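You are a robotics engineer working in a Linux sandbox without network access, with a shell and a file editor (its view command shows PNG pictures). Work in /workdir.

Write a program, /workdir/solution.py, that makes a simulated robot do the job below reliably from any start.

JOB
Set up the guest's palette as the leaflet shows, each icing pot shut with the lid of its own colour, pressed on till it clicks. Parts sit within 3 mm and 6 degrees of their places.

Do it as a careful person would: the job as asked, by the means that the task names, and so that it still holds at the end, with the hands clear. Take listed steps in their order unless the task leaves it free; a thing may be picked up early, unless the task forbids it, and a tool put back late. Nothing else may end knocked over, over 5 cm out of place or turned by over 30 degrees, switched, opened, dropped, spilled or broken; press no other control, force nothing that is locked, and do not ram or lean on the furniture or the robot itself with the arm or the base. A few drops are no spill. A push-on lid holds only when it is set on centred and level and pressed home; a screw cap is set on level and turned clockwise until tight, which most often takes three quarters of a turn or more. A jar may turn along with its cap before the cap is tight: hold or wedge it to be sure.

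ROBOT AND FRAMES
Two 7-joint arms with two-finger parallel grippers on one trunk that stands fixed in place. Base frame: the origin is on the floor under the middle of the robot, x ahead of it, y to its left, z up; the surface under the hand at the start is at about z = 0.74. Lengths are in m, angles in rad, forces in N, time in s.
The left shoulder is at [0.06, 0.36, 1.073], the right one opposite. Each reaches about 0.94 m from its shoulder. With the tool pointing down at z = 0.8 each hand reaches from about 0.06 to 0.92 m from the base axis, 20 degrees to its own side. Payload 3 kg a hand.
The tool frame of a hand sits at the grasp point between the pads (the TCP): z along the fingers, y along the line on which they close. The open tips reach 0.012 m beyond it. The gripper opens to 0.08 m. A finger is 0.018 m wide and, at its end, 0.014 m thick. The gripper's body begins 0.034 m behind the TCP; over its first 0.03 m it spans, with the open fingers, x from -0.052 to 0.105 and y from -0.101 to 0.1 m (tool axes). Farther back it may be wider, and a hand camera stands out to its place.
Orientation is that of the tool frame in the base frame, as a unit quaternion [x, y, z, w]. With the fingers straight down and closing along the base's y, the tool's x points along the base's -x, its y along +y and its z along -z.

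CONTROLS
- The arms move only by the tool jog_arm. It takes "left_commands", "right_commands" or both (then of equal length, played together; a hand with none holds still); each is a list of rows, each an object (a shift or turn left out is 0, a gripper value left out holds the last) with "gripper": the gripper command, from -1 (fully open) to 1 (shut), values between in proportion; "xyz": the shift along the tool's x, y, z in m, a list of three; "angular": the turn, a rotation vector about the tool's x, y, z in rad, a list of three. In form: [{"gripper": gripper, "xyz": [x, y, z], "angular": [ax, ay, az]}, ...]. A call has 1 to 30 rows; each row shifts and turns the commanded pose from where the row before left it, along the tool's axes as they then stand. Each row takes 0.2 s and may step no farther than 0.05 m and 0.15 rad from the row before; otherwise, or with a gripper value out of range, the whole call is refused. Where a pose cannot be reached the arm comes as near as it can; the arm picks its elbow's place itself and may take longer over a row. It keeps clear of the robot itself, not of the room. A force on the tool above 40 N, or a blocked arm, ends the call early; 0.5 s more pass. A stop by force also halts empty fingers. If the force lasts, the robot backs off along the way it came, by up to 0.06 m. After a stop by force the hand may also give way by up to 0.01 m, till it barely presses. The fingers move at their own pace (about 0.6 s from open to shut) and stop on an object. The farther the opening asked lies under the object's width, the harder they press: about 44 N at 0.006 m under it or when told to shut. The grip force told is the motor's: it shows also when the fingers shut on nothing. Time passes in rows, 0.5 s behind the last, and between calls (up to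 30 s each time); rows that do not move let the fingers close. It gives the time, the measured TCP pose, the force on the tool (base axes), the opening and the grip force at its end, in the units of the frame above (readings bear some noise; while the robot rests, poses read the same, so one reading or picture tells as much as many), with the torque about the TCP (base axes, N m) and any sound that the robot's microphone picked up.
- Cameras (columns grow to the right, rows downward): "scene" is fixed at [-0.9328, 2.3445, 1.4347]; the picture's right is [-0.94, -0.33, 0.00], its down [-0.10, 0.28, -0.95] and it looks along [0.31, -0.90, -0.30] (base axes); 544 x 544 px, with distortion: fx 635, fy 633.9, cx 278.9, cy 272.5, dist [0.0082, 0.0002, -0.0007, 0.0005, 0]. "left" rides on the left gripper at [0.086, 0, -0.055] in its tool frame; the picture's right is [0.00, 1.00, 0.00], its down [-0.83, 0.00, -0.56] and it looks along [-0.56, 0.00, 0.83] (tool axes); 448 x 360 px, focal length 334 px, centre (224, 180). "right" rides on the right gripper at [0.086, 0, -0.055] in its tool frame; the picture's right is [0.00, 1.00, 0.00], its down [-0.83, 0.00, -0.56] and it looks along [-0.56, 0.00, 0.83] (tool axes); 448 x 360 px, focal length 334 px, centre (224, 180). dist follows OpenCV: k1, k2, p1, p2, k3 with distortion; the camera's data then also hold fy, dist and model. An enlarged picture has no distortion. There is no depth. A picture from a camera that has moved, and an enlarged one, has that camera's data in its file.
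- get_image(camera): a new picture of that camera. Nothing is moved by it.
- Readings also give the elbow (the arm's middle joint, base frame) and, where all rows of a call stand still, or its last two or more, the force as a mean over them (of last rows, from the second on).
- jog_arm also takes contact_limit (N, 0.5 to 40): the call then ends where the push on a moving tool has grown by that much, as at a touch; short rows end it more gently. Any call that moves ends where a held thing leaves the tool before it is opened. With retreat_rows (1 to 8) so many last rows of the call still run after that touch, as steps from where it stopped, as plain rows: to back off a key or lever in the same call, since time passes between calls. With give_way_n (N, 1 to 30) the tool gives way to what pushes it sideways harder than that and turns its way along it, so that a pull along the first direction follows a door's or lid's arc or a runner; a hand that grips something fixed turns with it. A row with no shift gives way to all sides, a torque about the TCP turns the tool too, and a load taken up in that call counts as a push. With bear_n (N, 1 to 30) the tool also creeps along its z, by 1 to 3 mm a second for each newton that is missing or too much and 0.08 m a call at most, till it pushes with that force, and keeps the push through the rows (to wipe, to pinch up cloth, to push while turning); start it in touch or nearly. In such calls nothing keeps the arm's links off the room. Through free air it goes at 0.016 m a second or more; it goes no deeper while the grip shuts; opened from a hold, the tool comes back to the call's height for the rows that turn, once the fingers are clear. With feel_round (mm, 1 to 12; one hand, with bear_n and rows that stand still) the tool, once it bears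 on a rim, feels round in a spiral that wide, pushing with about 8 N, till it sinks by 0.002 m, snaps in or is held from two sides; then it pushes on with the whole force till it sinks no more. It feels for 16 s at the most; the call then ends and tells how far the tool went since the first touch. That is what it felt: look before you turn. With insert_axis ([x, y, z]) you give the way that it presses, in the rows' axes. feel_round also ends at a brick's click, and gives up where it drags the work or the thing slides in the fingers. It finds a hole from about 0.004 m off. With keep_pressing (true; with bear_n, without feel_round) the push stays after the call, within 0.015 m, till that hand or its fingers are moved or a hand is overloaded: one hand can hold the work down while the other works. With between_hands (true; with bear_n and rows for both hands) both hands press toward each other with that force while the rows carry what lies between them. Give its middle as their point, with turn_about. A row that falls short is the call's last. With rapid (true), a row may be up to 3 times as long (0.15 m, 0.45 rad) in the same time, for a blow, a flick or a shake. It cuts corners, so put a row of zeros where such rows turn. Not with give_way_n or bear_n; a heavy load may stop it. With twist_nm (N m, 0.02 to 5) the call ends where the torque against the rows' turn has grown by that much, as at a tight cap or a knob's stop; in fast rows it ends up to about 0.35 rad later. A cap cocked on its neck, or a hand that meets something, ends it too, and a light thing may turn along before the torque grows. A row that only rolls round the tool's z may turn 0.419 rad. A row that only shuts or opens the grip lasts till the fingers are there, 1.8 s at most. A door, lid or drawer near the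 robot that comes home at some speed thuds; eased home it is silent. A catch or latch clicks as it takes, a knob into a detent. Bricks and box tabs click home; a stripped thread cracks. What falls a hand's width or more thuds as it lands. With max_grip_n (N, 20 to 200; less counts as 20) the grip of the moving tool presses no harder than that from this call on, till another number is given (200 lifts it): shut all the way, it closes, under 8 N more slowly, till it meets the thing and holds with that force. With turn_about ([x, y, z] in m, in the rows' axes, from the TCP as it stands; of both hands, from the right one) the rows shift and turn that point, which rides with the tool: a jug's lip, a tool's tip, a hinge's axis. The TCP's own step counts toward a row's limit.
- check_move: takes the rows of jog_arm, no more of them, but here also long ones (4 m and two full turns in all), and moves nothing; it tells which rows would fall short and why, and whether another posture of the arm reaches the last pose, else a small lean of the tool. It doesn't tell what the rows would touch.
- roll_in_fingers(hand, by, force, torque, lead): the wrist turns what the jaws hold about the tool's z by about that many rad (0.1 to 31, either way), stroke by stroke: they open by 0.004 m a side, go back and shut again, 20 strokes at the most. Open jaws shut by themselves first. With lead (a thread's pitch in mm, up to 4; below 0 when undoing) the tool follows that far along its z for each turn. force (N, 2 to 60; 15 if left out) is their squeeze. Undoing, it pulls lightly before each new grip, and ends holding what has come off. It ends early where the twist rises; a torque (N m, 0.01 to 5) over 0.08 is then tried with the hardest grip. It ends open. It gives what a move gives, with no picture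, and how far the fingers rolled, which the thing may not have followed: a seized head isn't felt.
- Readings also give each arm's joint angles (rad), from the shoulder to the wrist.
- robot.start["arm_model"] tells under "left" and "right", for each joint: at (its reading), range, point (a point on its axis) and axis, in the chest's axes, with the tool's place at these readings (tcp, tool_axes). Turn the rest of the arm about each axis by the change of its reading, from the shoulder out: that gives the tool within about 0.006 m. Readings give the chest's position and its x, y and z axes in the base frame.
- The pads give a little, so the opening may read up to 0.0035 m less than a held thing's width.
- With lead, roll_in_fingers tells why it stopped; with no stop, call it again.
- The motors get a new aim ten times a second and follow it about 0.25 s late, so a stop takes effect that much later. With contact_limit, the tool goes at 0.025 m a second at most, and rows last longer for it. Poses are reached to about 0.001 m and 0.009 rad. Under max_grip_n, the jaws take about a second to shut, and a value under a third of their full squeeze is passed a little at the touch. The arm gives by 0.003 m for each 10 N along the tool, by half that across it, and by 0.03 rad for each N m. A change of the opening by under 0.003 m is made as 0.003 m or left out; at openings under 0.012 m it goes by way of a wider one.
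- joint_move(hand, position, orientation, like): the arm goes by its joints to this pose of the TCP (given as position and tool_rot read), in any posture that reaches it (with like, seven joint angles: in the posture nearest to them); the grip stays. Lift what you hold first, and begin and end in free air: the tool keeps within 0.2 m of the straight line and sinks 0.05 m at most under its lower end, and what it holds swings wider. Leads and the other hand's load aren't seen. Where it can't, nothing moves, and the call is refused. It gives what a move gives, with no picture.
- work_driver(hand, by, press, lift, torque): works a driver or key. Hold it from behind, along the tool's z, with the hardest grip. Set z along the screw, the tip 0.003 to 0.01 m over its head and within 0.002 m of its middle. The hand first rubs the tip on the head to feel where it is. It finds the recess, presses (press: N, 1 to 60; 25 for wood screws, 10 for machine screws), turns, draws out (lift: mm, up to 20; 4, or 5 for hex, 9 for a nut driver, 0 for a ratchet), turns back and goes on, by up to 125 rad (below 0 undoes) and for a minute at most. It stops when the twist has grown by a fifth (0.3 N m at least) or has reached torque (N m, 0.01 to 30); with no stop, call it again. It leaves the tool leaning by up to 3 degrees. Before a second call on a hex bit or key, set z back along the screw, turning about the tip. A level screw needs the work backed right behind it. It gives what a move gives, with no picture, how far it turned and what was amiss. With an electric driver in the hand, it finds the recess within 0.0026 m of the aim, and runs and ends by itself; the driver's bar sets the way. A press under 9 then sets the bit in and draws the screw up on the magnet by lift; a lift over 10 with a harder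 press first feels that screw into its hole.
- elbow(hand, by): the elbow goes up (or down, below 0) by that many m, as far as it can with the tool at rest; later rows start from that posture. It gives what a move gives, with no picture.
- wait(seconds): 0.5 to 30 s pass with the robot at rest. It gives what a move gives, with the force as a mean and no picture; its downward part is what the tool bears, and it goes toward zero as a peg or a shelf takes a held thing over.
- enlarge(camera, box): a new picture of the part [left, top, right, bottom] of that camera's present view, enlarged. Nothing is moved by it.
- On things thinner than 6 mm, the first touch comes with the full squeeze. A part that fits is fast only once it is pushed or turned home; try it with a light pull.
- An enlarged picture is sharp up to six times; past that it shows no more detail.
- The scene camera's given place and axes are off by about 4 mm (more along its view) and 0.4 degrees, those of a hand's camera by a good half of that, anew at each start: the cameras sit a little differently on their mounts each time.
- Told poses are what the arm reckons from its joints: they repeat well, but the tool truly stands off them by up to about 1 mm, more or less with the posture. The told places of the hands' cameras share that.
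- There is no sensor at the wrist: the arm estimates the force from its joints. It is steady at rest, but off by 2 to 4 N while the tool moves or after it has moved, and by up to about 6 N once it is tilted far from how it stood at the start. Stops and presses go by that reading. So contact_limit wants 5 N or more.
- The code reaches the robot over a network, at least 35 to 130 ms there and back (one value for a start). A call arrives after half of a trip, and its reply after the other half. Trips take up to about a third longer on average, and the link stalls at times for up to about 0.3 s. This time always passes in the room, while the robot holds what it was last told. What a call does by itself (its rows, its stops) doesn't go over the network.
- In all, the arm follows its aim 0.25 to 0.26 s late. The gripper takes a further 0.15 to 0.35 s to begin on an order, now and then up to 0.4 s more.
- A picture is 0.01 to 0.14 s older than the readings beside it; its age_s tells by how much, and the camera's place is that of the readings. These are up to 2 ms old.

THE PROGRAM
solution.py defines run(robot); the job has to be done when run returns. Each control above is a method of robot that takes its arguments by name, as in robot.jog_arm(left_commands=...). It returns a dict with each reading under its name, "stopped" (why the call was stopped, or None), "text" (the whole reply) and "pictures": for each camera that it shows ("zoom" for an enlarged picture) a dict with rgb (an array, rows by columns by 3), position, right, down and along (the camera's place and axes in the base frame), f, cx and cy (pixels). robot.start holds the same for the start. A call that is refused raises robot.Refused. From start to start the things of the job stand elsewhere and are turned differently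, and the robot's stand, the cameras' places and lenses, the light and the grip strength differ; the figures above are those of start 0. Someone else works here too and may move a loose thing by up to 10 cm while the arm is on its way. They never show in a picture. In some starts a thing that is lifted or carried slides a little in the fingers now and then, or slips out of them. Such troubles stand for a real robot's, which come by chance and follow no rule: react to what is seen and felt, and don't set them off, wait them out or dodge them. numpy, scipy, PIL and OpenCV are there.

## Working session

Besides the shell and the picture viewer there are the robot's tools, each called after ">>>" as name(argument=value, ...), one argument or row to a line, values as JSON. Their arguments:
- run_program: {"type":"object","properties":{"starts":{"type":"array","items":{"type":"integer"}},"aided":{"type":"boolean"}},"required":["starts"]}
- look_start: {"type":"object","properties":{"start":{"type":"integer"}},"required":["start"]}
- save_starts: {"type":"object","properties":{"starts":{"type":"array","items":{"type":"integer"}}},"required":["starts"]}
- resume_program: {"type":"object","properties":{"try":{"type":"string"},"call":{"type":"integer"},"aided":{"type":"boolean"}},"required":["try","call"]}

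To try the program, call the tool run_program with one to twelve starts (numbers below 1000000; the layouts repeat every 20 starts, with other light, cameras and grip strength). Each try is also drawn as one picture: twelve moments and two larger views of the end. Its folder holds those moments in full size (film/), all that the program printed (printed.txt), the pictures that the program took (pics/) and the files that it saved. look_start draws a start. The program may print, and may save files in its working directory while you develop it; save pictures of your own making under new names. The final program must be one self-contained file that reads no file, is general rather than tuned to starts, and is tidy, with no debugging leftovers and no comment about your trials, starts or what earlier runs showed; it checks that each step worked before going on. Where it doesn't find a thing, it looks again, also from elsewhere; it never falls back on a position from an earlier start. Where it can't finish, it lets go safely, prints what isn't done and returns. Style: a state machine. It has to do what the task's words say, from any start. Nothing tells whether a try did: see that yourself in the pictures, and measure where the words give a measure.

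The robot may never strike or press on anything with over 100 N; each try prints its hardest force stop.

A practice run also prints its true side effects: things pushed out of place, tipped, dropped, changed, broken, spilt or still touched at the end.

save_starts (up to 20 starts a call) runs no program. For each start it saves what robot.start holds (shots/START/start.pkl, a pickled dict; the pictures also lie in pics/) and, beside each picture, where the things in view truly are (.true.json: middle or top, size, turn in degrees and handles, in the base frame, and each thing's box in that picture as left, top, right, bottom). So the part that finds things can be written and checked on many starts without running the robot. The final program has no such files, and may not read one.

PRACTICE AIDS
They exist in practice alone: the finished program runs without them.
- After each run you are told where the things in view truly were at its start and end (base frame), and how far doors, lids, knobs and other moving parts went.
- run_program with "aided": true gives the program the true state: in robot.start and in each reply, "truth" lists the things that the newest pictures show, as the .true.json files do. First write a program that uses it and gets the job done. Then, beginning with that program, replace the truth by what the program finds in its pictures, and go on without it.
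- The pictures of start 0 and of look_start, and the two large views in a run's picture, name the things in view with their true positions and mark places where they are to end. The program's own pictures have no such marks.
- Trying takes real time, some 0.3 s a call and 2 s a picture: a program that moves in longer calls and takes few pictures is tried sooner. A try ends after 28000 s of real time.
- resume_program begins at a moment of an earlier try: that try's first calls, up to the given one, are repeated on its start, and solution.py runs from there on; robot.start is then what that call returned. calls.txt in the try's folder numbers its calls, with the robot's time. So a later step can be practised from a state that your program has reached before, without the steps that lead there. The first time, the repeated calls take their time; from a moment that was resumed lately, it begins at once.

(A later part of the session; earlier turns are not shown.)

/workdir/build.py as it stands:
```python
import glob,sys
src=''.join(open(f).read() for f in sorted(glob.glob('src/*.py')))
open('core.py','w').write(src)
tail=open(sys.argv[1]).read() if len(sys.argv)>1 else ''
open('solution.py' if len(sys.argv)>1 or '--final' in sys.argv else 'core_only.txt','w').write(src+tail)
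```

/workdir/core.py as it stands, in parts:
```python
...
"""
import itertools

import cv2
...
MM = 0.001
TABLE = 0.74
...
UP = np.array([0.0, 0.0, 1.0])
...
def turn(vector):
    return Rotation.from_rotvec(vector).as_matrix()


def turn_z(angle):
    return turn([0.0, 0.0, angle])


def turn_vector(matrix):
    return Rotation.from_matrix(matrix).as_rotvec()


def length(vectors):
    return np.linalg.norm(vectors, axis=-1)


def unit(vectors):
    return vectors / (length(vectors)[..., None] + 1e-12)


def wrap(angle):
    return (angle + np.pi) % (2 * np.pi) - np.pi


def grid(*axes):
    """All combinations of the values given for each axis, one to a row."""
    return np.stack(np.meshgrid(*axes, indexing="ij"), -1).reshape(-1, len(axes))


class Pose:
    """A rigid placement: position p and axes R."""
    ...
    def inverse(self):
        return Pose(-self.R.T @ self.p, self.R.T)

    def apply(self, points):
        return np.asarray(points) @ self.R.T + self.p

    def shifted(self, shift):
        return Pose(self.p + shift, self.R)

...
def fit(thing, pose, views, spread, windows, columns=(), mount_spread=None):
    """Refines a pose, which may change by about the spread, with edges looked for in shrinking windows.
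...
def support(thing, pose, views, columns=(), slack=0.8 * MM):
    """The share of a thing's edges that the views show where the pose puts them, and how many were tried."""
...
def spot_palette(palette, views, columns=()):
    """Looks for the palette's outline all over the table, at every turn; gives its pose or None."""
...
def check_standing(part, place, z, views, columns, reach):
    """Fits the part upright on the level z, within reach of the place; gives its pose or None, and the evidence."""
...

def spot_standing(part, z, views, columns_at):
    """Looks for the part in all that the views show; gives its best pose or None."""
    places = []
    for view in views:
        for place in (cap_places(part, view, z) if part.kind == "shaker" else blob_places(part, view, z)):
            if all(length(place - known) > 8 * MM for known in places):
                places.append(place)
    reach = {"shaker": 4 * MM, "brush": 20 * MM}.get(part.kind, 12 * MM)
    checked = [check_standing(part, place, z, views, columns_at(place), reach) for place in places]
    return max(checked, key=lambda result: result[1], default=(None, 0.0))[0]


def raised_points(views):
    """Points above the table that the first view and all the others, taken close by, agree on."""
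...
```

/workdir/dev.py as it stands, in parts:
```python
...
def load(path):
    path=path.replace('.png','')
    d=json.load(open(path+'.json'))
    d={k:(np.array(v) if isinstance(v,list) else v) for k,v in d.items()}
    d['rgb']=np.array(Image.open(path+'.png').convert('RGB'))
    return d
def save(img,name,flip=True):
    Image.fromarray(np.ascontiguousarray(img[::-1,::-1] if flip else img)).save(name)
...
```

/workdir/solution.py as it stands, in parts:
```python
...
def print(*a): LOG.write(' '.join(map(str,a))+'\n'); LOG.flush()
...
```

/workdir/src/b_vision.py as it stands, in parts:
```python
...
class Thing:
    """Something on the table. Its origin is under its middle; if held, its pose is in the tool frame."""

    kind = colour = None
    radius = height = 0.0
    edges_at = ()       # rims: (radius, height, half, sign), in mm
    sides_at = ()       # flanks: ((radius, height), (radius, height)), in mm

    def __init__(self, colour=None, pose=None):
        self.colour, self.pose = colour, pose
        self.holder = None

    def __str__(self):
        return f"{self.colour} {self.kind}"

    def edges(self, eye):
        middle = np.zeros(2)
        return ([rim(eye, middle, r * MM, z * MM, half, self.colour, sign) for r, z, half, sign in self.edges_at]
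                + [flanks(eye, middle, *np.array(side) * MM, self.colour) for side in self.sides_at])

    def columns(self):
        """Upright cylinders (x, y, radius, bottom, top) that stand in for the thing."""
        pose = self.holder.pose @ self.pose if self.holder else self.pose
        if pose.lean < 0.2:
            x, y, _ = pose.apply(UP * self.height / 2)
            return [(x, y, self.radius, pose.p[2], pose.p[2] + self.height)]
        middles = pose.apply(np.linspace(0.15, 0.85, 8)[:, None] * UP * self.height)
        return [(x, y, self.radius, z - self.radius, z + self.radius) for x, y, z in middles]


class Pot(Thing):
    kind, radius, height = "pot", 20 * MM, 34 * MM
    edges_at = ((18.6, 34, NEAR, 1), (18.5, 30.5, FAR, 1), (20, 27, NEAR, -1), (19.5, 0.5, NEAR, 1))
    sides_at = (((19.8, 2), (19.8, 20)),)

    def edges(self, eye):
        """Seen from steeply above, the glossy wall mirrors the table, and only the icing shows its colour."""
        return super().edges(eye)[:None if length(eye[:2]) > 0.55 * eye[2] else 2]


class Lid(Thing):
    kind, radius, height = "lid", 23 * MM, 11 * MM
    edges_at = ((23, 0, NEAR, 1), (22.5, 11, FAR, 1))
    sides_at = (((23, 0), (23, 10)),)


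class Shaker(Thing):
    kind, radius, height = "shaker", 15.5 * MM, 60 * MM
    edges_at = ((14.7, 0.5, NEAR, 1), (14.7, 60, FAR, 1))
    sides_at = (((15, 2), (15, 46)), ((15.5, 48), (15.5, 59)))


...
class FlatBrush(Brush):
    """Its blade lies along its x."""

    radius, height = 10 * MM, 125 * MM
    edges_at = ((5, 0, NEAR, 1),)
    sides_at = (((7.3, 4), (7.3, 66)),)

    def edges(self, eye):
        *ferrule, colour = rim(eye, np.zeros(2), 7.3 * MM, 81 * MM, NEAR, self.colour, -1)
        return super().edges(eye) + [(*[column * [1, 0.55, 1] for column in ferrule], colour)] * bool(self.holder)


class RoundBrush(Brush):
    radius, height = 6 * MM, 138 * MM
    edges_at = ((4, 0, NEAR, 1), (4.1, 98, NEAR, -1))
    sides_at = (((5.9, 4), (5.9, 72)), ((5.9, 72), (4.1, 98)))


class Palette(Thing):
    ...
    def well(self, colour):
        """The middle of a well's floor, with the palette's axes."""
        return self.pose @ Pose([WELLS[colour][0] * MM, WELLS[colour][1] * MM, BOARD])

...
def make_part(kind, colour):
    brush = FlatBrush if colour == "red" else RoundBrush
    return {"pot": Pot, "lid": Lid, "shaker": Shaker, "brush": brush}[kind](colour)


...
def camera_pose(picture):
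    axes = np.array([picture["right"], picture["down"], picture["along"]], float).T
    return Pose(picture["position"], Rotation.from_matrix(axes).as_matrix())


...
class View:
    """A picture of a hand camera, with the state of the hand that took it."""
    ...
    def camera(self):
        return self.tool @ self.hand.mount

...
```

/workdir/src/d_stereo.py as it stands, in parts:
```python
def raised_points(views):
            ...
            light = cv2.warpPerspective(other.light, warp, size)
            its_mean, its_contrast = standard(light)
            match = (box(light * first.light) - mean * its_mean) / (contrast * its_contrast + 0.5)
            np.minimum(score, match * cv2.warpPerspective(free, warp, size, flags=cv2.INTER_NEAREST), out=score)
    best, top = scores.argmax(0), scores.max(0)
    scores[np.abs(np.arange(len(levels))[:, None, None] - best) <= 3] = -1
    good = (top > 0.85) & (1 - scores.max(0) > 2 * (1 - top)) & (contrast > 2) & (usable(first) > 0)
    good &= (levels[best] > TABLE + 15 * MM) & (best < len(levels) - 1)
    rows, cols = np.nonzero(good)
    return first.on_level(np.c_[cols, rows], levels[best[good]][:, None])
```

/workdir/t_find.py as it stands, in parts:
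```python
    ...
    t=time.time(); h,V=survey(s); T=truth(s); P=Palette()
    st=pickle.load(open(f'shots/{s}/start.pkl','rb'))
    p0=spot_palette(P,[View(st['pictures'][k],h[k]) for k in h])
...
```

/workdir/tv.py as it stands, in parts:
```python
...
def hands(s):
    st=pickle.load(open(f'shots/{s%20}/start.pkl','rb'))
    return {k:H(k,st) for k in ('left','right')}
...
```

```bash
cd /workdir && python - <<'E'
import pickle,numpy as np
for s in (0,3,7,11):
    st=pickle.load(open(f'shots/{s}/start.pkl','rb')); print(st['chest position'],st['chest axes'],st['left_position'],st['right_position'])
print([k for k in st])
s=open('src/d_stereo.py').read()
s=s.replace('''    rows, cols = np.nonzero(good)
''','''    patches = np.where(good, best + 1, 0).astype(np.int16)
    cv2.filterSpeckles(patches, 0, 25, 1)
    rows, cols = np.nonzero(patches)
''')
open('src/d_stereo.py','w').write(s)

s=open('src/b_vision.py').read()
s=s.replace('''    radius = height = 0.0
''','''    radius = height = 0.0
    width = grip_at = squeeze = 0.0     # how it is gripped: the opening, the height on it and the force
''')
s=s.replace('''        self.holder = None
''','''        self.holder, self.seated = None, False
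''')
s=s.replace('''"pot", 20 * MM, 34 * MM
''','''"pot", 20 * MM, 34 * MM
    width, grip_at, squeeze = 39.3 * MM, 29 * MM, 25
''')
s=s.replace('''"lid", 23 * MM, 11 * MM
''','''"lid", 23 * MM, 11 * MM
    width, grip_at, squeeze = 45.6 * MM, 6.3 * MM, 40
''')
s=s.replace('''"shaker", 15.5 * MM, 60 * MM
''','''"shaker", 15.5 * MM, 60 * MM
    width, grip_at, squeeze = 30.4 * MM, 52 * MM, 25
''')
s=s.replace('''    radius, height = 10 * MM, 125 * MM
''','''    radius, height = 10 * MM, 125 * MM
    width, grip_at, squeeze = 8.2 * MM, 98 * MM, 30
''')
s=s.replace('''    radius, height = 6 * MM, 138 * MM
''','''    radius, height = 6 * MM, 138 * MM
    width, grip_at, squeeze = 7.7 * MM, 109 * MM, 30
''')
open('src/b_vision.py','w').write(s)
E
cat > src/e_scene.py <<'E'
# ---------------------------------------------------------------- what is known of the table

class Scene:
    """The palette, the parts, the brush block, and whatever else stands up from the table."""

    LID_HOME = 25.8 * MM        # the height of a shut lid's lower edge on its pot
    BLOCK_FLOOR, BLOCK_TOP, BLOCK_PITCH = 4 * MM, 33 * MM, 52 * MM

    def __init__(self):
        self.palette = Palette()
        self.parts = {step: make_part(*step) for step in STEPS}
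        self.block = []
        self.clutter = cKDTree(np.zeros((0, 3)))

    def seat(self, part):
        """Where the part is to end."""
        return self.palette.well(part.colour).shifted(UP * self.LID_HOME * (part.kind == "lid"))

    def seat_top(self, part):
        """The height at which the part's foot enters its seat."""
        return TABLE + (BOARD + Pot.height if part.kind == "lid" else WELLS[part.colour][3] * MM)

    def floor(self, part):
        """The level on which the part stands before it is taken."""
        return TABLE + self.BLOCK_FLOOR * (part.kind == "brush")

    def set_palette(self, pose):
        """Moves the palette along with all that sits in it."""
        self.palette.pose = pose
        for part in self.parts.values():
            if part.seated:
                part.pose = self.seat(part)

    def set_seated(self, part, seated):
        part.seated = seated
        self.palette.filled = {each.colour for each in self.parts.values() if each.seated}
        self.set_palette(self.palette.pose)

    def note_block(self):
        """Places the block under the brushes; the flat one's blade lies along their line."""
        flat, round_ = self.parts["brush", "red"], self.parts["brush", "blue"]
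        standing = [brush for brush in (flat, round_) if brush.pose and not brush.holder and not brush.seated
                    and brush.pose.lean < 0.2]
        holes = [brush.pose.apply(UP * brush.sunk)[:2] for brush in standing]
        if len(holes) == 2:
            across = holes[0] - holes[1]
            if abs(length(across) - self.BLOCK_PITCH) < 6 * MM:
                yaw = np.arctan2(across[1], across[0])
                flat.pose = flat.pose @ Pose(R=turn_z(yaw - flat.pose.yaw))
            self.block = [(*hole, 38 * MM, TABLE, TABLE + self.BLOCK_TOP) for hole in holes]
        elif holes and all(length(holes[0] - column[:2]) > 10 * MM for column in self.block):
            self.block = [(*holes[0], 38 * MM + self.BLOCK_PITCH, TABLE, TABLE + self.BLOCK_TOP)]

    def part_columns(self, *but):
        return [column for part in self.parts.values() if part.pose and part not in but for column in part.columns()]

    def columns(self, *but):
        return self.part_columns(*but) + self.palette.columns() + self.block

    def occluders(self, thing):
        """What may hide the edges of the thing."""
        return self.part_columns(thing) if thing.kind in ("palette", "brush") else self.columns(thing)

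    def set_clutter(self, points):
        """Keeps, as solid down to the table, the clumps of points that belong to no known thing."""
        cell = 8 * MM
        points = points[np.all((points[:, :2] > WORK_CORNER) & (points[:, :2] < WORK_CORNER + WORK_SIZE), 1)]
        points = points[gap_to_columns(points, self.columns()) > 14 * MM]
        cells = np.rint((points - [*WORK_CORNER, TABLE]) / cell).astype(int)
        filled = np.zeros(cells.max(0, initial=0) + 1, bool)
        filled[tuple(cells.T)] = True
        clumps, count = ndimage.label(ndimage.binary_dilation(filled, iterations=2))
        real = [label for label in range(1, count + 1)
                if np.sum(filled & (clumps == label)) >= 25 and (clumps[..., :8] == label).any()]
        solid = np.maximum.accumulate((filled & np.isin(clumps, real))[..., ::-1], 2)[..., ::-1]
        self.clutter = cKDTree(np.argwhere(solid) * cell + [*WORK_CORNER, TABLE])

    def gap(self, points, *but):
        """How far each point is from the nearest obstacle, up to 5 cm."""
        clutter = self.clutter.query(points, distance_upper_bound=54 * MM)[0] - 4 * MM
        return np.minimum(np.minimum(clutter, gap_to_columns(points, self.columns(*but))), 50 * MM)


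def gap_to_columns(points, columns):
    gaps = np.full(points.shape[:-1], np.inf)
    for x, y, radius, _, top in columns:
        side, above = np.hypot(points[..., 0] - x, points[..., 1] - y) - radius, points[..., 2] - top
        outside = np.hypot(np.maximum(side, 0), np.maximum(above, 0))
        gaps = np.minimum(gaps, np.where(outside > 0, outside, np.maximum(side, above)))
    return gaps


E
cat > src/f_hand.py <<'E'
# ---------------------------------------------------------------- the hands

FULL_OPENING = 0.08
SAFE_HEIGHT = 1.08                      # a hand this high clears all that stands on the table
FINGERS_DOWN = np.diag([-1.0, 1.0, -1.0])


def tool_axes(yaw, tilt=0.0):
    """Fingers down and closing level. At yaw 0 the camera is on the robot's side; a tilt above 0 raises it."""
    return turn_z(yaw) @ turn([0.0, tilt, 0.0]) @ FINGERS_DOWN


def finger_points(opening):
    half = opening / 2 / MM
    one = np.vstack([grid([-10, 0, 10], half + np.array([0, 7, 14]), [12])]
                    + [grid([-10, 0, 10], [half + thick], [z]) for z, thick in ((2, 14), (-8, 14), (-21, 20))])
    return np.vstack([one, one * [1, -1, 1]]) * MM


def hand_points():
    """Points on the gripper's body, its camera, the box opposite, and the wrist."""
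    across, angles = np.linspace(-103, 103, 19), np.linspace(0, 2 * np.pi, 16, endpoint=False)
    wrist = [[58 * np.cos(a), 58 * np.sin(a), z] for a in angles for z in (-110, -150, -200, -250)]
    return np.vstack([grid([-22, 0, 22], across, [-34]), grid([-32, 32], across, [-60, -100]),
                      grid([0], [-103, 103], [-60, -100]), grid([45, 57], [-12, 0, 12], [-50]),
                      grid([70, 83, 96, 110], [-14, 0, 14], [-45]), grid([110], [-14, 0, 14], [-65, -85]),
                      grid([-54, -42], [-24, -12, 0, 12, 24], [-45]), grid([-54], [-24, 0, 24], [-81]), wrist]) * MM


class Hand:
    """One arm with its gripper and camera."""

    BODY = hand_points()

    def __init__(self, robot, side):
        self.robot, self.side, self.sign = robot, side, 1 if side == "left" else -1
        self.shoulder = np.array(robot.start["chest position"]) + [0.06, 0.36 * self.sign, 0.0]
        self.rest = Pose([0.32, 0.52 * self.sign, SAFE_HEIGHT + 0.02], tool_axes(0))
        self.heard = ""
        self.read(robot.start)
        self.aim = self.pose
        self.told_mount = self.pose.inverse() @ camera_pose(robot.start["pictures"][side])
        self.mount = self.told_mount
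        self.load = None

    def read(self, reply):
        rotation = Rotation.from_quat(reply[f"{self.side}_tool_rot"])
        self.pose = Pose(reply[f"{self.side}_position"], rotation.as_matrix())
        self.opening = reply[f"{self.side}_gripper_width"]
        self.squeeze = reply[f"{self.side}_finger_force"]
        self.force = np.array(reply[f"{self.side}_contact_force"])
        self.heard += str(reply.get("heard") or "")

    def heading(self, pose):
        offset = pose.p - self.shoulder
        return np.arctan2(offset[1], offset[0])

    def twist(self, pose):
        """The wrist's turn from the middle of its range."""
        yaw = np.arctan2(-pose.R[0, 1], pose.R[1, 1])
        return wrap(yaw - self.heading(pose) + self.sign * np.pi / 4)

    def stretch(self, pose):
        """The distance from the shoulder to the wrist joint."""
        along = pose.R[:, 2]
        offset = pose.p - 0.207 * along - self.shoulder
        return length(offset - 0.088 * unit(offset - (offset @ along) * along))

    def reaches(self, pose):
        return 0.2 < self.stretch(pose) < 0.703 and abs(self.twist(pose)) < 2.45

    def line(self, start, end, step, angle):
        """Poses on the way from start to end, easing in and out, with the wrist kept within its range."""
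        swing = self.twist(end) + self.heading(end) - self.twist(start) - self.heading(start)
        rest = turn_vector(turn_z(-swing) @ end.R @ start.R.T)
        count = np.ceil(1.3 * max(length(end.p - start.p) / step, length(rest) / angle + abs(swing) / angle, 0.1))
        shares = np.arange(1, count + 1) / count
        shares -= 0.3 * np.sin(2 * np.pi * shares) / (2 * np.pi)
        return [Pose(start.p + s * (end.p - start.p), turn_z(s * swing) @ turn(s * rest) @ start.R) for s in shares]

    def way(self, start, stops, step, angle):
        return [pose for pair in itertools.pairwise([start, *stops]) for pose in self.line(*pair, step, angle)]

    @staticmethod
    def rows(start, poses):
        steps = [before.inverse() @ after for before, after in itertools.pairwise([start, *poses])]
        return [{"xyz": step.p.tolist(), "angular": turn_vector(step.R).tolist()} for step in steps]

    def jog(self, rows, **limits):
        """Plays the rows; tells whether they ran to their end."""
        reply = self.robot.jog_arm(**{f"{self.side}_commands": rows}, **limits)
        self.read(reply)
        if reply["stopped"]:
            self.aim = self.pose
        return not reply["stopped"]

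    def move(self, *stops, step=0.048, opening=None, **limits):
        """Moves straight from stop to stop; tells whether nothing ended the move early."""
        poses = self.way(self.aim, stops, step, 0.145)
        rows = self.rows(self.aim, poses)
        if opening is not None:
            rows[0]["gripper"] = 1 - 2 * opening / FULL_OPENING
        for first in range(0, len(rows), 30):
            if not self.jog(rows[first:first + 30], **limits):
                return False
        self.aim = poses[-1]
        return True

    def rise(self, height, **options):
        return self.move(self.aim.shifted(UP * height), **options)

    def arrived(self):
        return (length(self.pose.p - self.aim.p) < 4 * MM
                and length(turn_vector(self.pose.R.T @ self.aim.R)) < 0.03)

    def can_follow(self, stops):
        """Asks the robot whether it reaches the stops one after the other."""
        rows = self.rows(self.aim, self.way(self.aim, stops, 0.5, 1.5))
        return "every row is in reach" in self.robot.check_move(**{f"{self.side}_commands": rows})["text"]

    def set_opening(self, opening, **limits):
        return self.jog([{"gripper": 1 - 2 * opening / FULL_OPENING}], **limits)

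    def holds(self, part):
        return abs(self.opening - part.width) < 4 * MM and self.squeeze > 5

    def look(self):
        return View(self.robot.get_image(camera=self.side)["pictures"][self.side], self)

    def camera_at(self, place, yaw, slant):
        """The pose that puts the camera at the place, looking that far from straight down."""
        along = self.told_mount.R[:, 2]
        axes = tool_axes(yaw, np.arctan2(-along[0], along[2]) - slant)
        return Pose(place - axes @ self.told_mount.p, axes)


# ---------------------------------------------------------------- planning

def load_points(part):
    angles = np.linspace(0, 2 * np.pi, 12, endpoint=False)
    ring = part.radius * np.c_[np.cos(angles), np.sin(angles), np.zeros(12)]
    return part.pose.apply(np.vstack([ring + UP * z for z in np.linspace(0, part.height, 4)] + [np.zeros((1, 3))]))


def clearances(scene, poses, opening, *but, load=None):
    """For each pose of a hand, how near it comes to an obstacle."""
    body = len(Hand.BODY)
    shape = np.vstack([Hand.BODY, finger_points(opening)] + ([load_points(load)] if load else []))
    points = np.array([pose.apply(shape) for pose in poses]).reshape(len(poses), len(shape), 3)
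    return np.minimum(scene.gap(points, *but).min(1), points[:, :body, 2].min(1) - TABLE - BOARD)


def route(scene, hand, start, end, opening):
    """Stops that lead from start to end: straight up, across as low as is clear, and straight down."""
    front = scene.palette.pose.p - [0.05, 0.0, 0.0]
    but = [hand.load] if hand.load else []
    for z in np.arange(max(start.p[2], end.p[2]), 0.98, 0.015):
        first, last = Pose([*start.p[:2], z], start.R), Pose([*end.p[:2], z], end.R)
        detour = [Pose([*front[:2], z], pose.R) for pose in (start, end)]
        for stops in ([last], [*detour, last]):
            poses = hand.way(first, stops, 0.02, 0.12)
            if (all(abs(hand.twist(pose)) < 2.6 and hand.stretch(pose) < 0.712 for pose in poses)
                    and clearances(scene, [first, *poses], opening, *but, load=hand.load).min() > 14 * MM):
                return [first, *stops, end]
    high = max(SAFE_HEIGHT + (hand.load.grip_at if hand.load else 0), start.p[2], end.p[2])
    return [within_reach(hand, Pose([*pose.p[:2], high], pose.R)) for pose in (start, end)] + [end]


def within_reach(hand, pose):
    """The pose, drawn toward the shoulder as far as needed."""
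    while hand.stretch(pose) > 0.705:
        pose = pose.shifted(5 * MM * unit((hand.shoulder - pose.p) * [1, 1, 0]))
    return pose


def upright_hold(part, tilt):
    """The part's pose in the tool frame when it is gripped standing, with the tool tilted so."""
    axes = tool_axes(0, tilt)
    on_tool, height = np.zeros(3), part.grip_at
    if part.kind == "lid":
        on_tool, height = UP * 8 * MM, part.grip_at + 9 * MM * abs(np.sin(tilt)) - 4 * MM * (1 - np.cos(tilt))
    return Pose(UP * height - axes @ on_tool, axes).inverse()


def tool_for(place, yaw, hold):
    """The tool's pose that stands a part, held so, upright at the place."""
    return Pose(place, turn_z(yaw)) @ hold.inverse()


def open_for(part):
    return part.width + (18 if part.kind == "brush" else 13) * MM


def release_for(part):
    return part.width + (13 if part.kind == "brush" else 7) * MM


def yaws_for(part, pose):
    """The yaws at which a hand may hold the part in that pose."""
    if isinstance(part, FlatBrush):
        return pose.yaw + np.array([0, np.pi])
    return np.radians(np.arange(0, 360, 7.5))


def rate_grips(scene, hand, part, pose, hold, opening):
    """Cost and yaw of each way in which the hand can hold the part standing in that pose, the best first."""
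    grips = [(yaw, tool_for(pose.p, yaw, hold)) for yaw in yaws_for(part, pose)]
    grips = [(yaw, tool) for yaw, tool in grips if hand.reaches(tool) and hand.reaches(tool.shifted(UP * 0.06))]
    but = [part, scene.parts["pot", part.colour]] if part.kind == "lid" and pose.p[2] > TABLE + 0.02 else [part]
    gaps = clearances(scene, [tool for _, tool in grips], opening, *but)
    return sorted((0.03 * max(0, 15 - gap / MM) ** 2 + 0.25 * (hand.twist(tool) - hand.sign * 0.5) ** 2
                   + 30 * max(0, hand.stretch(tool) - 0.66) + 20 * max(0, 0.3 - hand.stretch(tool)), yaw)
                  for (yaw, tool), gap in zip(grips, gaps) if gap > 2 * MM)


class Plan:
    """Which hand takes a part and how, and where it stands it: in its seat or, for a start, on a free spot."""

    def __init__(self, cost, hand, hold, pick_yaw, place_yaw, spot=None):
        self.cost, self.hand, self.hold = cost, hand, hold
        self.pick_yaw, self.place_yaw, self.spot = pick_yaw, place_yaw, spot


TILTS = np.radians([0, -12, 12, -22, 24, -30, 36, 50])


def plans_for(scene, hands, part, spot=None):
    """The ways to bring the part to its seat, or to the spot, the best first."""
    plans = []
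    for tilt, hand in itertools.product(TILTS, hands):
        strain = (14 if part.kind == "lid" else 7) * abs(tilt) + 0.5 * (tilt != 0)
        if any(plan.cost < strain for plan in plans):
            continue
        hold = upright_hold(part, tilt)
        picks = rate_grips(scene, hand, part, part.pose, hold, open_for(part))
        places = rate_grips(scene, hand, part, spot or scene.seat(part), hold, release_for(part)) if picks else []
        switch = 0.6 * (length(hand.pose.p - hand.rest.p) < 0.02)
        pairs = [Plan(strain + switch + pick_cost + place_cost + 0.15 * abs(wrap(pick - place)), hand, hold, pick, place, spot)
                 for (pick_cost, pick), (place_cost, place) in itertools.product(picks, places)]
        plans += sorted(pairs, key=lambda plan: plan.cost)[:60:20]
    return sorted(plans, key=lambda plan: plan.cost)


def free_spots(scene, part):
    """Places on the table close round the palette with room for the part, the nearest to the robot first."""
    middle = scene.palette.pose.p
    places = middle + grid(np.arange(-0.16, 0.17, 0.02), np.arange(-0.24, 0.25, 0.02), [0])
    room = np.minimum(scene.gap(places + UP * 5 * MM, part), scene.palette.gap(places))
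    places = places[(room > part.radius + 15 * MM) & (length(places - part.pose.p) > 0.05)]
    return [Pose(place) for place in sorted(places, key=lambda place: length(place - [0.4, 0.0, TABLE]))]


E
```

```text
[0.0, 0.0001, 1.0729] [[1.0, 0.0004, 0.0], [-0.0004, 1.0, 0.0], [0.0, 0.0, 1.0]] [0.4826, 0.0514, 1.0199] [0.4568, -0.3167, 1.0627]
[0.0003, -0.0001, 1.0731] [[1.0, 0.0004, 0.0], [-0.0004, 1.0, 0.0], [0.0, 0.0, 1.0]] [0.495, 0.2102, 1.0832] [0.4899, -0.2847, 1.0112]
[0.0001, 0.0001, 1.073] [[1.0, 0.0004, 0.0], [-0.0004, 1.0, 0.0], [0.0, 0.0, 1.0]] [0.4812, 0.0605, 0.9919] [0.463, -0.3401, 0.9886]
[-0.0001, 0.0001, 1.0731] [[1.0, 0.0004, 0.0], [-0.0004, 1.0, 0.0], [0.0, 0.0, 1.0]] [0.5122, 0.0656, 1.0094] [0.4323, -0.3805, 0.9922]
['stopped', 'text', 'clock', 'left_position', 'left_tool_rot', 'left_contact_force', 'left_ft_torque', 'left_gripper_width', 'left_finger_force', 'left_joint angles', 'left_elbow', 'right_position', 'right_tool_rot', 'right_contact_force', 'right_ft_torque', 'right_gripper_width', 'right_finger_force', 'right_joint angles', 'right_elbow', 'chest position', 'chest axes', 'pictures', 'arm_model']
```

```bash
cd /workdir && cat > src/g_job.py <<'E'
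# ---------------------------------------------------------------- the job

class State(enum.Enum):
    FIND_PALETTE = enum.auto()
    SURVEY = enum.auto()
    NEXT_PART = enum.auto()
    SEARCH = enum.auto()
    PLAN = enum.auto()
    APPROACH = enum.auto()
    GRASP = enum.auto()
    CARRY = enum.auto()
    AIM = enum.auto()
    INSERT = enum.auto()
    PRESS = enum.auto()
    RELEASE = enum.auto()
    VERIFY = enum.auto()
    LOST = enum.auto()
    FINAL_CHECK = enum.auto()
    GIVE_UP = enum.auto()
    WITHDRAW = enum.auto()
    END = enum.auto()


class Job:
    """The state machine. Each state is the method of its name, and returns the next state."""

    MOST_VISITS = 14        # of one state, for one part
    HOVER = 60 * MM
    TOUCH = 8

    def __init__(self, robot):
        self.robot = robot
        self.hands = [Hand(robot, "left"), Hand(robot, "right")]
        self.scene = Scene()
        self.hand, self.part, self.chosen = self.hands[0], None, None
        self.target = None
        self.visits = collections.Counter()
        self.shut = set()

    def run(self):
        state = State.FIND_PALETTE
        while state is not State.END:
            self.visits[state, self.part] += 1
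            if self.visits[state, self.part] > self.MOST_VISITS:
                print(f"Too many tries at {state.name} for the {self.part}.")
                state = State.GIVE_UP
            try:
                state = getattr(self, state.name.lower())()
            except self.robot.Refused as refusal:
                print(f"The robot refused a call: {refusal}")
                state = State.END if state in (State.GIVE_UP, State.WITHDRAW) else State.GIVE_UP
        missing = [str(part) for part in self.scene.parts.values() if not part.seated]
        print("Not done: " + ", ".join(missing) + "." if missing else "The palette is set up.")

    # ------------------------------------------------------------ moving about

    def fly(self, hand, pose):
        """Goes to the pose by way of the safe height."""
        high = [within_reach(hand, Pose([*each.p[:2], max(each.p[2], SAFE_HEIGHT)], each.R)) for each in (hand.aim, pose)]
        return hand.move(*high, pose, opening=FULL_OPENING) and hand.arrived()

    def travel(self, pose, opening=None):
        """Goes to the pose on a low way round what is known to stand on the table."""
        hand = self.hand
        stops = route(self.scene, hand, hand.aim, pose, opening or hand.opening)
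        return hand.move(*stops, opening=opening) and hand.arrived()

    def use(self, hand):
        """Makes this hand the working one, and puts the other out of its way."""
        self.hand = hand
        for other in self.hands:
            if other is not hand and length(other.aim.p - other.rest.p) > MM:
                self.fly(other, other.rest)

    def look_from(self, hand, places, slant):
        """Views from high camera places, as far as the hand reaches them."""
        views = []
        for place in places:
            self.fly(hand, within_reach(hand, hand.camera_at(np.array([*place, SAFE_HEIGHT + 0.1]), 0.0, slant)))
            views.append(hand.look())
        return views

    # ------------------------------------------------------------ getting to know the table

    def find_palette(self):
        views = []
        for y, x in itertools.product((0.05, -0.2, 0.35, -0.5), (0.5, 0.7)):
            self.use(self.hands[0 if y > 0 else 1])
            views += self.look_from(self.hand, [(x, y)], 0.1)
            pose = spot_palette(self.scene.palette, views)
            if pose:
                self.scene.set_palette(pose)
                return State.SURVEY
        print("The palette is nowhere to be seen.")
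        return State.GIVE_UP

    def survey(self):
        """Calibrates both cameras on the palette, and finds the parts and the obstacles."""
        scene, overview, points = self.scene, [], []
        stereo = np.array([(0, 0), (0.045, 0), (-0.02, 0.04), (-0.025, -0.035)])
        for hand in self.hands:
            self.use(hand)
            middle, side = scene.palette.pose.p[:2], np.array([1, hand.sign])
            near = self.look_from(hand, middle + side * [(-0.1, 0.1), (-0.07, 0.24)], 0.1)
            stations = [((0.06, 0.17), 0.55)] + [((-0.08, 0.38), 0.4)] * (hand.side == "right")
            groups = [self.look_from(hand, middle + side * place + stereo, slant) for place, slant in stations]
            if not self.calibrate(hand, near):
                return State.FIND_PALETTE
            overview += near + [view for group in groups for view in group[1:3]]
            points += [raised_points(group) for group in groups]
        for part in scene.parts.values():
            if not part.seated:
                part.pose = spot_standing(part, scene.floor(part), overview, [])
        scene.note_block()
        scene.set_clutter(np.vstack(points))
        return State.NEXT_PART

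    def calibrate(self, hand, far_views):
        """Finds how the camera sits on the hand, from views of the palette at several yaws."""
        palette, views = self.scene.palette, []
        station = np.array([*palette.pose.p[:2], 0.905])
        station += 0.03 * unit((hand.shoulder - station) * [1, 1, 0])
        for twist in (1.9, 0.65, -0.65, -1.9):
            yaw = hand.heading(Pose(station)) + hand.sign * (twist - np.pi / 4)
            pose = within_reach(hand, Pose(station, tool_axes(yaw, 0.15)))
            if hand.move(pose) if views else self.fly(hand, pose):
                views.append(hand.look())
        hand.mount, views = hand.told_mount, views + far_views
        pose = fit(palette, palette.pose, views, (0.02, 0.02, 0, 0, 0, 0.1), np.array([7, 4, 2, 1, 1]) * MM,
                   self.scene.occluders(palette), mount_spread=[3 * MM] * 3 + [0.005] * 3)
        self.scene.set_palette(pose)
        return all(support(palette, pose, [view], slack=1.5 * MM)[0] > 0.5 for view in views[:5])

    def track_palette(self, view):
        """Refits the palette near its known pose; tells whether it is there."""
        palette, columns = self.scene.palette, self.scene.occluders(self.scene.palette)
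        steps = np.arange(-6, 7, 1.5) * MM
        pose = search(palette, palette.pose, [view], grid(steps, steps, [0], [0], [0], [-0.03, 0, 0.03]), 2 * MM, columns)
        pose = fit(palette, pose, [view], (5 * MM, 5 * MM, 0, 0, 0, 0.03), (3 * MM, 1.5 * MM, MM), columns)
        share, count = support(palette, pose, [view], columns)
        if share < 0.45 or count < 25:
            return False
        self.scene.set_palette(pose)
        return True

    def track_load(self, view):
        """Refits the held part, which may have slid in the fingers; tells whether it is seen there."""
        part, steps = self.part, np.arange(-14, 15, 2) * MM
        spread, windows = (3 * MM, 0.5 * MM, 3 * MM, 0, 0.05, 0), (2 * MM, MM, 0.7 * MM)
        slid = search(part, part.pose, [view], grid(steps, [0], steps, [0], np.arange(-8, 9) * 0.04, [0]), 2 * MM)
        poses = [fit(part, pose, [view], spread, windows) for pose in (part.pose, slid)]
        shares = [support(part, pose, [view], slack=0.4 * MM)[0] for pose in poses]
        if max(shares) < 0.4:
            return False
        part.pose = poses[1] if shares[1] > shares[0] + 0.08 else poses[0]
        return True

    # ------------------------------------------------------------ choosing and finding a part

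    def next_part(self):
        self.part = next((part for part in self.scene.parts.values() if not part.seated), None)
        if not self.part:
            return State.FINAL_CHECK
        return State.PLAN if self.part.pose else State.SEARCH

    def search(self):
        """Looks for the part round its last place, and else all over the table."""
        scene, part = self.scene, self.part
        if part.pose:
            place = part.pose.p[:2]
            self.use(min(self.hands, key=lambda hand: length(hand.shoulder[:2] - place) - 0.15 * (hand is self.hand)))
            views = self.look_from(self.hand, place + np.array([(-0.2, 0.08), (-0.2, -0.08), (-0.03, 0.0)]), 0.25)
            pose = spot_palette(scene.palette, views, scene.occluders(scene.palette))
            if pose:
                scene.set_palette(pose)
            for each in scene.parts.values():
                if each is part or each.kind == part.kind == "brush" and not each.seated:
                    each.pose = spot_standing(each, scene.floor(each), views, scene.occluders(each))
            scene.note_block()
            if part.pose:
                return State.PLAN
        if self.visits[State.SEARCH, part] > 3:
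            print(f"The {part} is nowhere to be seen.")
            return State.GIVE_UP
        return State.FIND_PALETTE

    def plan(self):
        scene, part = self.scene, self.part
        for spot in [None, *free_spots(scene, part)[:12] * (part.kind != "brush")]:
            for plan in plans_for(scene, self.hands, part, spot)[:6]:
                self.use(plan.hand)
                grasp = tool_for(part.pose.p, plan.pick_yaw, plan.hold)
                place = tool_for((spot or scene.seat(part)).p, plan.place_yaw, plan.hold)
                over_grasp, over_place = (pose.shifted(UP * self.HOVER) for pose in (grasp, place))
                if plan.hand.can_follow([over_grasp, grasp, over_grasp, over_place, place]):
                    self.chosen = plan
                    return State.APPROACH
        print(f"No hand has a clear way to take the {part}.")
        return State.SEARCH

    # ------------------------------------------------------------ taking it

    def approach(self):
        """Goes over the part and finds its exact place."""
        scene, part, plan = self.scene, self.part, self.chosen
        grasp = tool_for(part.pose.p, plan.pick_yaw, plan.hold)
        if not self.travel(grasp.shifted(UP * self.HOVER), open_for(part)):
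            return State.SEARCH
        view = self.hand.look()
        pose, _ = check_standing(part, part.pose.p[:2], part.pose.p[2], [view], scene.occluders(part), 14 * MM)
        if not pose:
            return State.SEARCH
        moved = length(pose.p - part.pose.p)
        part.pose = pose @ Pose(R=turn_z(part.pose.yaw - pose.yaw))
        return State.GRASP if moved < 5 * MM else State.PLAN

    def grasp(self):
        part, plan, hand = self.part, self.chosen, self.hand
        foot = part.pose.apply(UP * part.grip_at) - UP * part.grip_at
        grasp = hand.aim_for(tool_for(foot, plan.pick_yaw, plan.hold))
        above = part.height - part.grip_at + 20 * MM
        if not (hand.move(grasp.shifted(UP * self.HOVER), grasp.shifted(UP * above), step=0.03)
                and hand.move(grasp, contact_limit=self.TOUCH)):
            hand.rise(self.HOVER, step=0.02)
            return State.APPROACH
        hand.set_opening(0.0, max_grip_n=part.squeeze)
        part.pose, part.holder, hand.load = plan.hold, hand, part
        if not hand.holds(part):
            return State.LOST
        return State.CARRY

    def lost(self):
        """The part isn't in the fingers: backs away and looks for it."""
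        part, hand = self.part, self.hand
        part.pose, part.holder, hand.load = Pose([*hand.pose.p[:2], TABLE]), None, None
        print(f"The {part} is not in the fingers.")
        hand.set_opening(max(hand.opening, open_for(part)))
        hand.rise(self.HOVER, step=0.02)
        return State.SEARCH

    # ------------------------------------------------------------ setting it in

    def goal(self):
        """Where the held part's foot is to go, and the height at which it first meets something there."""
        if self.chosen.spot:
            return self.chosen.spot.p, TABLE
        return self.scene.seat(self.part).p, self.scene.seat_top(self.part)

    def tool_over(self, place, height):
        return tool_for([*place[:2], height], self.chosen.place_yaw, self.part.pose)

    def carry(self):
        part, hand = self.part, self.hand
        if not (hand.rise(36 * MM if part.kind == "brush" else 20 * MM, step=0.02) and hand.holds(part)):
            return State.LOST
        place, top = self.goal()
        if not self.travel(self.tool_over(place, top + (40 if part.kind == "lid" else 25) * MM)):
            return State.CARRY if hand.holds(part) else State.LOST
        return State.AIM

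    def aim(self):
        """Brings the part's foot just over its goal, judging both from the same picture."""
        scene, part, hand = self.scene, self.part, self.hand
        off_seat = np.zeros(3)
        for look in range(4):
            view = hand.look()
            if not (hand.holds(part) and self.track_load(view)):
                return State.LOST
            if not self.chosen.spot and not self.track_palette(view):
                print("The palette has moved.")
                return State.GIVE_UP
            place, top = self.goal()
            if part.kind == "lid" and not self.chosen.spot and look == 0:
                pot = scene.parts["pot", part.colour]
                pose, _ = check_standing(pot, pot.pose.p[:2], pot.pose.p[2], [view], scene.occluders(pot), 2 * MM)
                if pose:
                    off_seat = pose.p - pot.pose.p
            self.target = place + off_seat
            tool = self.tool_over(self.target, top + 4 * MM)
            miss = (view.tool @ part.pose).p - self.target
            if look and length(miss[:2]) < 0.6 * MM:
                break
            aim = hand.aim_for(tool)
            if not hand.move(Pose([*aim.p[:2], max(aim.p[2], hand.aim.p[2])], aim.R), aim, step=0.015):
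                return State.CARRY if hand.holds(part) else State.LOST
        return State.PRESS if part.kind == "lid" and not self.chosen.spot else State.INSERT

    def height_left(self):
        return (self.hand.pose @ self.part.pose).p[2] - self.target[2]

    def insert(self):
        hand = self.hand
        hand.rise(-self.height_left() - 0.3 * MM, step=0.004, contact_limit=self.TOUCH)
        if not hand.holds(self.part):
            return State.LOST
        if self.height_left() < 3 * MM:
            return State.RELEASE
        hand.rise(self.goal()[1] + 15 * MM - self.target[2] - self.height_left(), step=0.01)
        return State.AIM

    def press(self):
        """Sets the lid on and presses, a little harder each time, till it clicks."""
        hand = self.hand
        hand.heard, unloaded = "", hand.force[2]
        hand.rise(2 * MM - self.height_left(), step=0.004, contact_limit=self.TOUCH)
        for _ in range(8):
            if not hand.holds(self.part):
                return State.LOST
            if "snap" in hand.heard or "click" in hand.heard:
                self.shut.add(self.part)
                return State.RELEASE
            if self.height_left() > 4.5 * MM or hand.force[2] - unloaded > 30:
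                break
            hand.rise(-2.5 * MM)
        hand.move(hand.pose.shifted(UP * 40 * MM), step=0.01)
        return State.AIM

    def release(self):
        part, hand = self.part, self.hand
        hand.set_opening(release_for(part))
        part.pose, part.holder, hand.load = Pose(self.target, turn_z(self.chosen.place_yaw)), None, None
        hand.move(Pose([*hand.aim.p[:2], hand.pose.p[2] + self.HOVER], hand.aim.R), step=0.02)
        return State.VERIFY

    def verify(self):
        scene, part, view = self.scene, self.part, self.hand.look()
        if self.chosen.spot:
            return State.PLAN
        self.track_palette(view)
        seat = scene.seat(part)
        pose, _ = check_standing(part, seat.p[:2], seat.p[2], [view], scene.occluders(part), 4 * MM)
        if pose and length(pose.p - seat.p) < 2.5 * MM:
            scene.set_seated(part, True)
            print(f"The {part} is in place.")
            return State.NEXT_PART
        print(f"The {part} is not seen in its place.")
        return State.SEARCH

    # ------------------------------------------------------------ ending

    def final_check(self):
        return State.WITHDRAW

    def give_up(self):
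        """Sets down what is held, gently."""
        hand = self.hand
        if hand.load:
            hand.move(hand.aim.shifted(UP * (TABLE - (hand.pose @ hand.load.pose).p[2])), contact_limit=self.TOUCH)
            hand.set_opening(open_for(hand.load))
            hand.load.pose, hand.load.holder, hand.load = None, None, None
            hand.rise(self.HOVER, step=0.02)
        return State.WITHDRAW

    def withdraw(self):
        self.use(None)
        return State.END


def run(robot):
    Job(robot).run()
E
python - <<'E'
s=open('/workdir/src/a_head.py').read()
s=s.replace('import itertools\n','import collections\nimport enum\nimport itertools\n')
open('/workdir/src/a_head.py','w').write(s)
s=open('/workdir/src/c_find.py').read()
s=s.replace('def spot_standing(part, z, views, columns_at):','def spot_standing(part, z, views, columns):').replace('columns_at(place)','columns')
open('/workdir/src/c_find.py','w').write(s)
s=open('/workdir/src/f_hand.py').read()
s=s.replace('''    def arrived(self):''','''    def aim_for(self, pose):
        """What to aim at to get to the pose, given how far the hand stands off its present aim."""
        return Pose(pose.p + self.aim.p - self.pose.p, pose.R @ self.pose.R.T @ self.aim.R)

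    def arrived(self):''')
open('/workdir/src/f_hand.py','w').write(s)
E
cat > tail.py <<'E'


# ================= development tail =================
import time as _t, traceback as _tb, pickle as _pk
_LOG=open('log.txt','w'); _T0=_t.time()
def log(*a): _LOG.write(' '.join(str(x) for x in a)+'\n'); _LOG.flush()
_print=print
def print(*a):
    log('PRINT',*a)
    if 'is in place' not in str(a[0]): _print(*a)
def mm(v): return np.round(np.array(v,float)*1000,1).tolist()
class Spy:
    def __init__(s,robot): s._r=robot; s.start=robot.start; s.Refused=robot.Refused; s.n=0; s.truth=robot.start.get('truth'); s.clock=0
    def __getattr__(s,name):
        def call(**kw):
            s.n+=1
            r=getattr(s._r,name)(**kw)
            s.clock=r.get('clock',s.clock)
            if r.get('truth') and name=='get_image': s.truth=r['truth']
            if r.get('stopped'): log('  STOP',s.n,name,{k:v for k,v in kw.items() if 'commands' not in k},r['stopped'],[r.get(k+'_contact_force') for k in ('left','right') if k+'_commands' in kw])
            if r.get('heard'): log('  HEARD',s.n,r['heard'])
            if name=='check_move' and 'every row is in reach' not in r['text']: log('  CHECK',r['text'][:300].replace('\n',' '))
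            return r
        return call
_J=None; _VIEWS={}
def _true(part,near):
    T=_J.robot.truth
    if not T: return None
    T=T['things'] if isinstance(T,dict) else T
    nm={'pot':'icing pot','lid':'pot lid','shaker':'sprinkle shaker','palette':'welled palette'}.get(part.kind) or ('flat brush' if part.colour=='red' else 'round brush')
    c=[t for t in T if t['name']==nm]
    return min(c,key=lambda t:length(np.array(t['centre'])-near)) if c else None
def _cmp(part,pose):
    c=pose.apply(UP*(part.height/2 if part.kind!='palette' else .017)); t=_true(part,c)
    return '' if t is None else f"err {mm(c-t['centre'])} tilt {np.degrees(pose.lean):.1f}/{t['tilt']}"
def _wrap_state(name):
    f=getattr(Job,name)
    def g(self):
        log(f"[{self.robot.n} {self.robot.clock:.0f}s {_t.time()-_T0:.0f}r] {name} {self.part} {self.hand.side if self.hand else ''}")
        r=f(self)
        if name=='plan' and r is State.APPROACH:
            p=self.chosen; log(f"  plan {p.hand.side} cost {p.cost:.2f} tilt {np.degrees(np.pi-p.hold.lean):.0f} yaw {np.degrees(wrap(p.pick_yaw)):.0f} {np.degrees(wrap(p.place_yaw)):.0f} at {mm(self.part.pose.p)} spot {p.spot and mm(p.spot.p)}")
        if name=='approach' and r is State.GRASP: log('  seen',_cmp(self.part,self.part.pose))
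        if name=='survey':
            log('  mounts',[(mm(h.told_mount.p),mm(h.mount.p),mm(turn_vector(h.mount.R@h.told_mount.R.T))) for h in self.hands],'pal',mm(self.scene.palette.pose.p),round(np.degrees(self.scene.palette.pose.yaw),2),'missing',[str(p) for p in self.scene.parts.values() if not p.pose])
            np.save('clutter.npy',self.scene.clutter.data)
            _pk.dump(dict(pal=(self.scene.palette.pose.p,self.scene.palette.pose.R),parts={k:p.pose and (p.pose.p,p.pose.R) for k,p in self.scene.parts.items()}),open('scene.pkl','wb'))
        if name in('insert','press'): log('  left',mm(self.height_left()) if self.part.holder else '','F',self.hand.force.tolist(),'w',self.hand.opening)
        return r
    setattr(Job,name,g)
for _s in State:
    if _s is not State.END: _wrap_state(_s.name.lower())
_look=Hand.look
def _look2(self):
    v=_look(self); v.n=_J.robot.n
    P=lambda p:p and (p.p,p.R)
    _VIEWS[v.n]=dict(side=self.side,opening=self.opening,told=P(self.told_mount),mount=P(self.mount),pose=P(self.pose),aim=P(self.aim),truth=_J.robot.truth,part=_J.part and (_J.part.kind,_J.part.colour),pal=P(_J.scene.palette.pose),
        parts={k:(P(p.pose),p.holder and p.holder.side,p.seated) for k,p in _J.scene.parts.items()},block=_J.scene.block)
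    return v
Hand.look=_look2
_tl=Job.track_load
def _tl2(self,view):
    ok=_tl(self,view); p=self.part; d=p.pose.p-self.chosen.hold.p
    log(f"  load#{view.n} {ok} slid {mm(d)} {np.degrees(turn_vector(p.pose.R@self.chosen.hold.R.T)[1]):.1f}deg sup {support(p,p.pose,[view],slack=.4*MM)[0]:.2f}",_cmp(p,view.tool@p.pose)); return ok
Job.track_load=_tl2
_tp=Job.track_palette
def _tp2(self,view):
    P=self.scene.palette; a=self.scene.seat(self.part).p if self.part else P.pose.p; ok=_tp(self,view); b=self.scene.seat(self.part).p if self.part else P.pose.p
    log(f"  pal#{view.n} {ok} seatmove {mm(b-a)[:2]} sup %.2f/%d"%support(P,P.pose,[view],self.scene.occluders(P)),_cmp(P,P.pose), 'miss %s'%mm((view.tool@self.part.pose).p-b) if self.part and self.part.holder else ''); return ok
Job.track_palette=_tp2
def run(robot):
    global _J
    _J=Job(Spy(robot))
    try: _J.run()
    except Exception: log(_tb.format_exc()); _print(_tb.format_exc()[-600:])
    finally: _pk.dump(_VIEWS,open('views.pkl','wb')); log('end',_J.robot.n,_J.robot.clock,_t.time()-_T0)
E
python build.py tail.py && python -c "import solution" && wc -l core.py
```

```text
1356 core.py
```

>>> run_program(
  starts=[0],
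  aided=true,
)

```text
start 0: the program ran to its end; ended at 29 s after 23 calls; force stops 0; side effects: none; picture: runs/008_start0/film.png
truly, at the start (base frame, m): welled palette middle [0.52, -0.045, 0.757], turned -90.0 degrees; icing pot middle [0.436, 0.236, 0.757], turned -123.0 degrees; icing pot middle [0.355, 0.088, 0.757], turned 142.0 degrees; icing pot middle [0.595, 0.231, 0.757], turned 158.0 degrees; icing pot middle [0.345, 0.249, 0.757], turned -151.0 degrees; icing pot middle [0.738, 0.235, 0.757], turned -167.0 degrees; icing pot middle [0.489, 0.148, 0.757], turned -167.0 degrees; sprinkle shaker middle [0.613, 0.162, 0.77], turned -140.0 degrees; sprinkle shaker middle [0.684, 0.153, 0.77], turned 131.0 degrees; round brush middle [0.615, -0.291, 0.813], turned -69.0 degrees; flat brush middle [0.634, -0.339, 0.806], turned -69.0 degrees; pot lid middle [0.353, 0.015, 0.745], turned 175.0 degrees; pot lid middle [0.52, -0.319, 0.745], turned -86.0 degrees; pot lid middle [0.463, -0.237, 0.745], turned 91.0 degrees; pot lid middle [0.397, -0.253, 0.745], turned -8.0 degrees; pot lid middle [0.341, -0.387, 0.745], turned -65.0 degrees
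truly, at the end (base frame, m): welled palette middle [0.52, -0.045, 0.757], turned -90.0 degrees; icing pot middle [0.436, 0.236, 0.757], turned -123.0 degrees; icing pot middle [0.355, 0.088, 0.757], turned 142.0 degrees; icing pot middle [0.595, 0.231, 0.757], turned 158.0 degrees; icing pot middle [0.345, 0.249, 0.757], turned -151.0 degrees; icing pot middle [0.738, 0.235, 0.757], turned -167.0 degrees; icing pot middle [0.489, 0.148, 0.757], turned -167.0 degrees; sprinkle shaker middle [0.613, 0.162, 0.77], turned -140.0 degrees; sprinkle shaker middle [0.684, 0.153, 0.77], turned 131.0 degrees; round brush middle [0.615, -0.291, 0.813], turned -69.0 degrees; flat brush middle [0.634, -0.339, 0.806], turned -69.0 degrees; pot lid middle [0.353, 0.015, 0.745], turned 175.0 degrees; pot lid middle [0.52, -0.319, 0.745], turned -86.0 degrees; pot lid middle [0.463, -0.237, 0.745], turned 91.0 degrees; pot lid middle [0.397, -0.253, 0.745], turned -8.0 degrees; pot lid middle [0.341, -0.387, 0.745], turned -65.0 degrees
f(self)
  File "solution.py", line 1106, in survey
    points += [raised_points(group) for group in groups]
               ~~~~~~~~~~~~~^^^^^^^
  File "solution.py", line 646, in raised_points
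    return first.on_level(np.c_[cols, rows], levels[best[good]][:, None])
           ~~~~~~~~~~~~~~^^^^^^^^^^^^^^^^^^^^^^^^^^^^^^^^^^^^^^^^^^^^^^^^
  File "solution.py", line 350, in on_level
    return camera.p + rays * (z - camera.p[2]) / np.minimum(rays[..., 2:], -0.05)
                      ~~~~~^~~~~~~~~~~~~~~~~~~
ValueError: operands could not be broadcast together with shapes (22648,3) (22891,1)
```

```bash
cd /workdir && sed -i 's/levels\[best\[good\]\]\[:, None\]/levels[best[rows, cols], None]/' src/d_stereo.py && python build.py tail.py
cat runs/008_start0/log.txt | head -5
```

```text
[0 0s 0r] find_palette None left
[3 5s 6r] survey None left
Traceback (most recent call last):
  File "solution.py", line 1430, in run
    try: _J.run()
```

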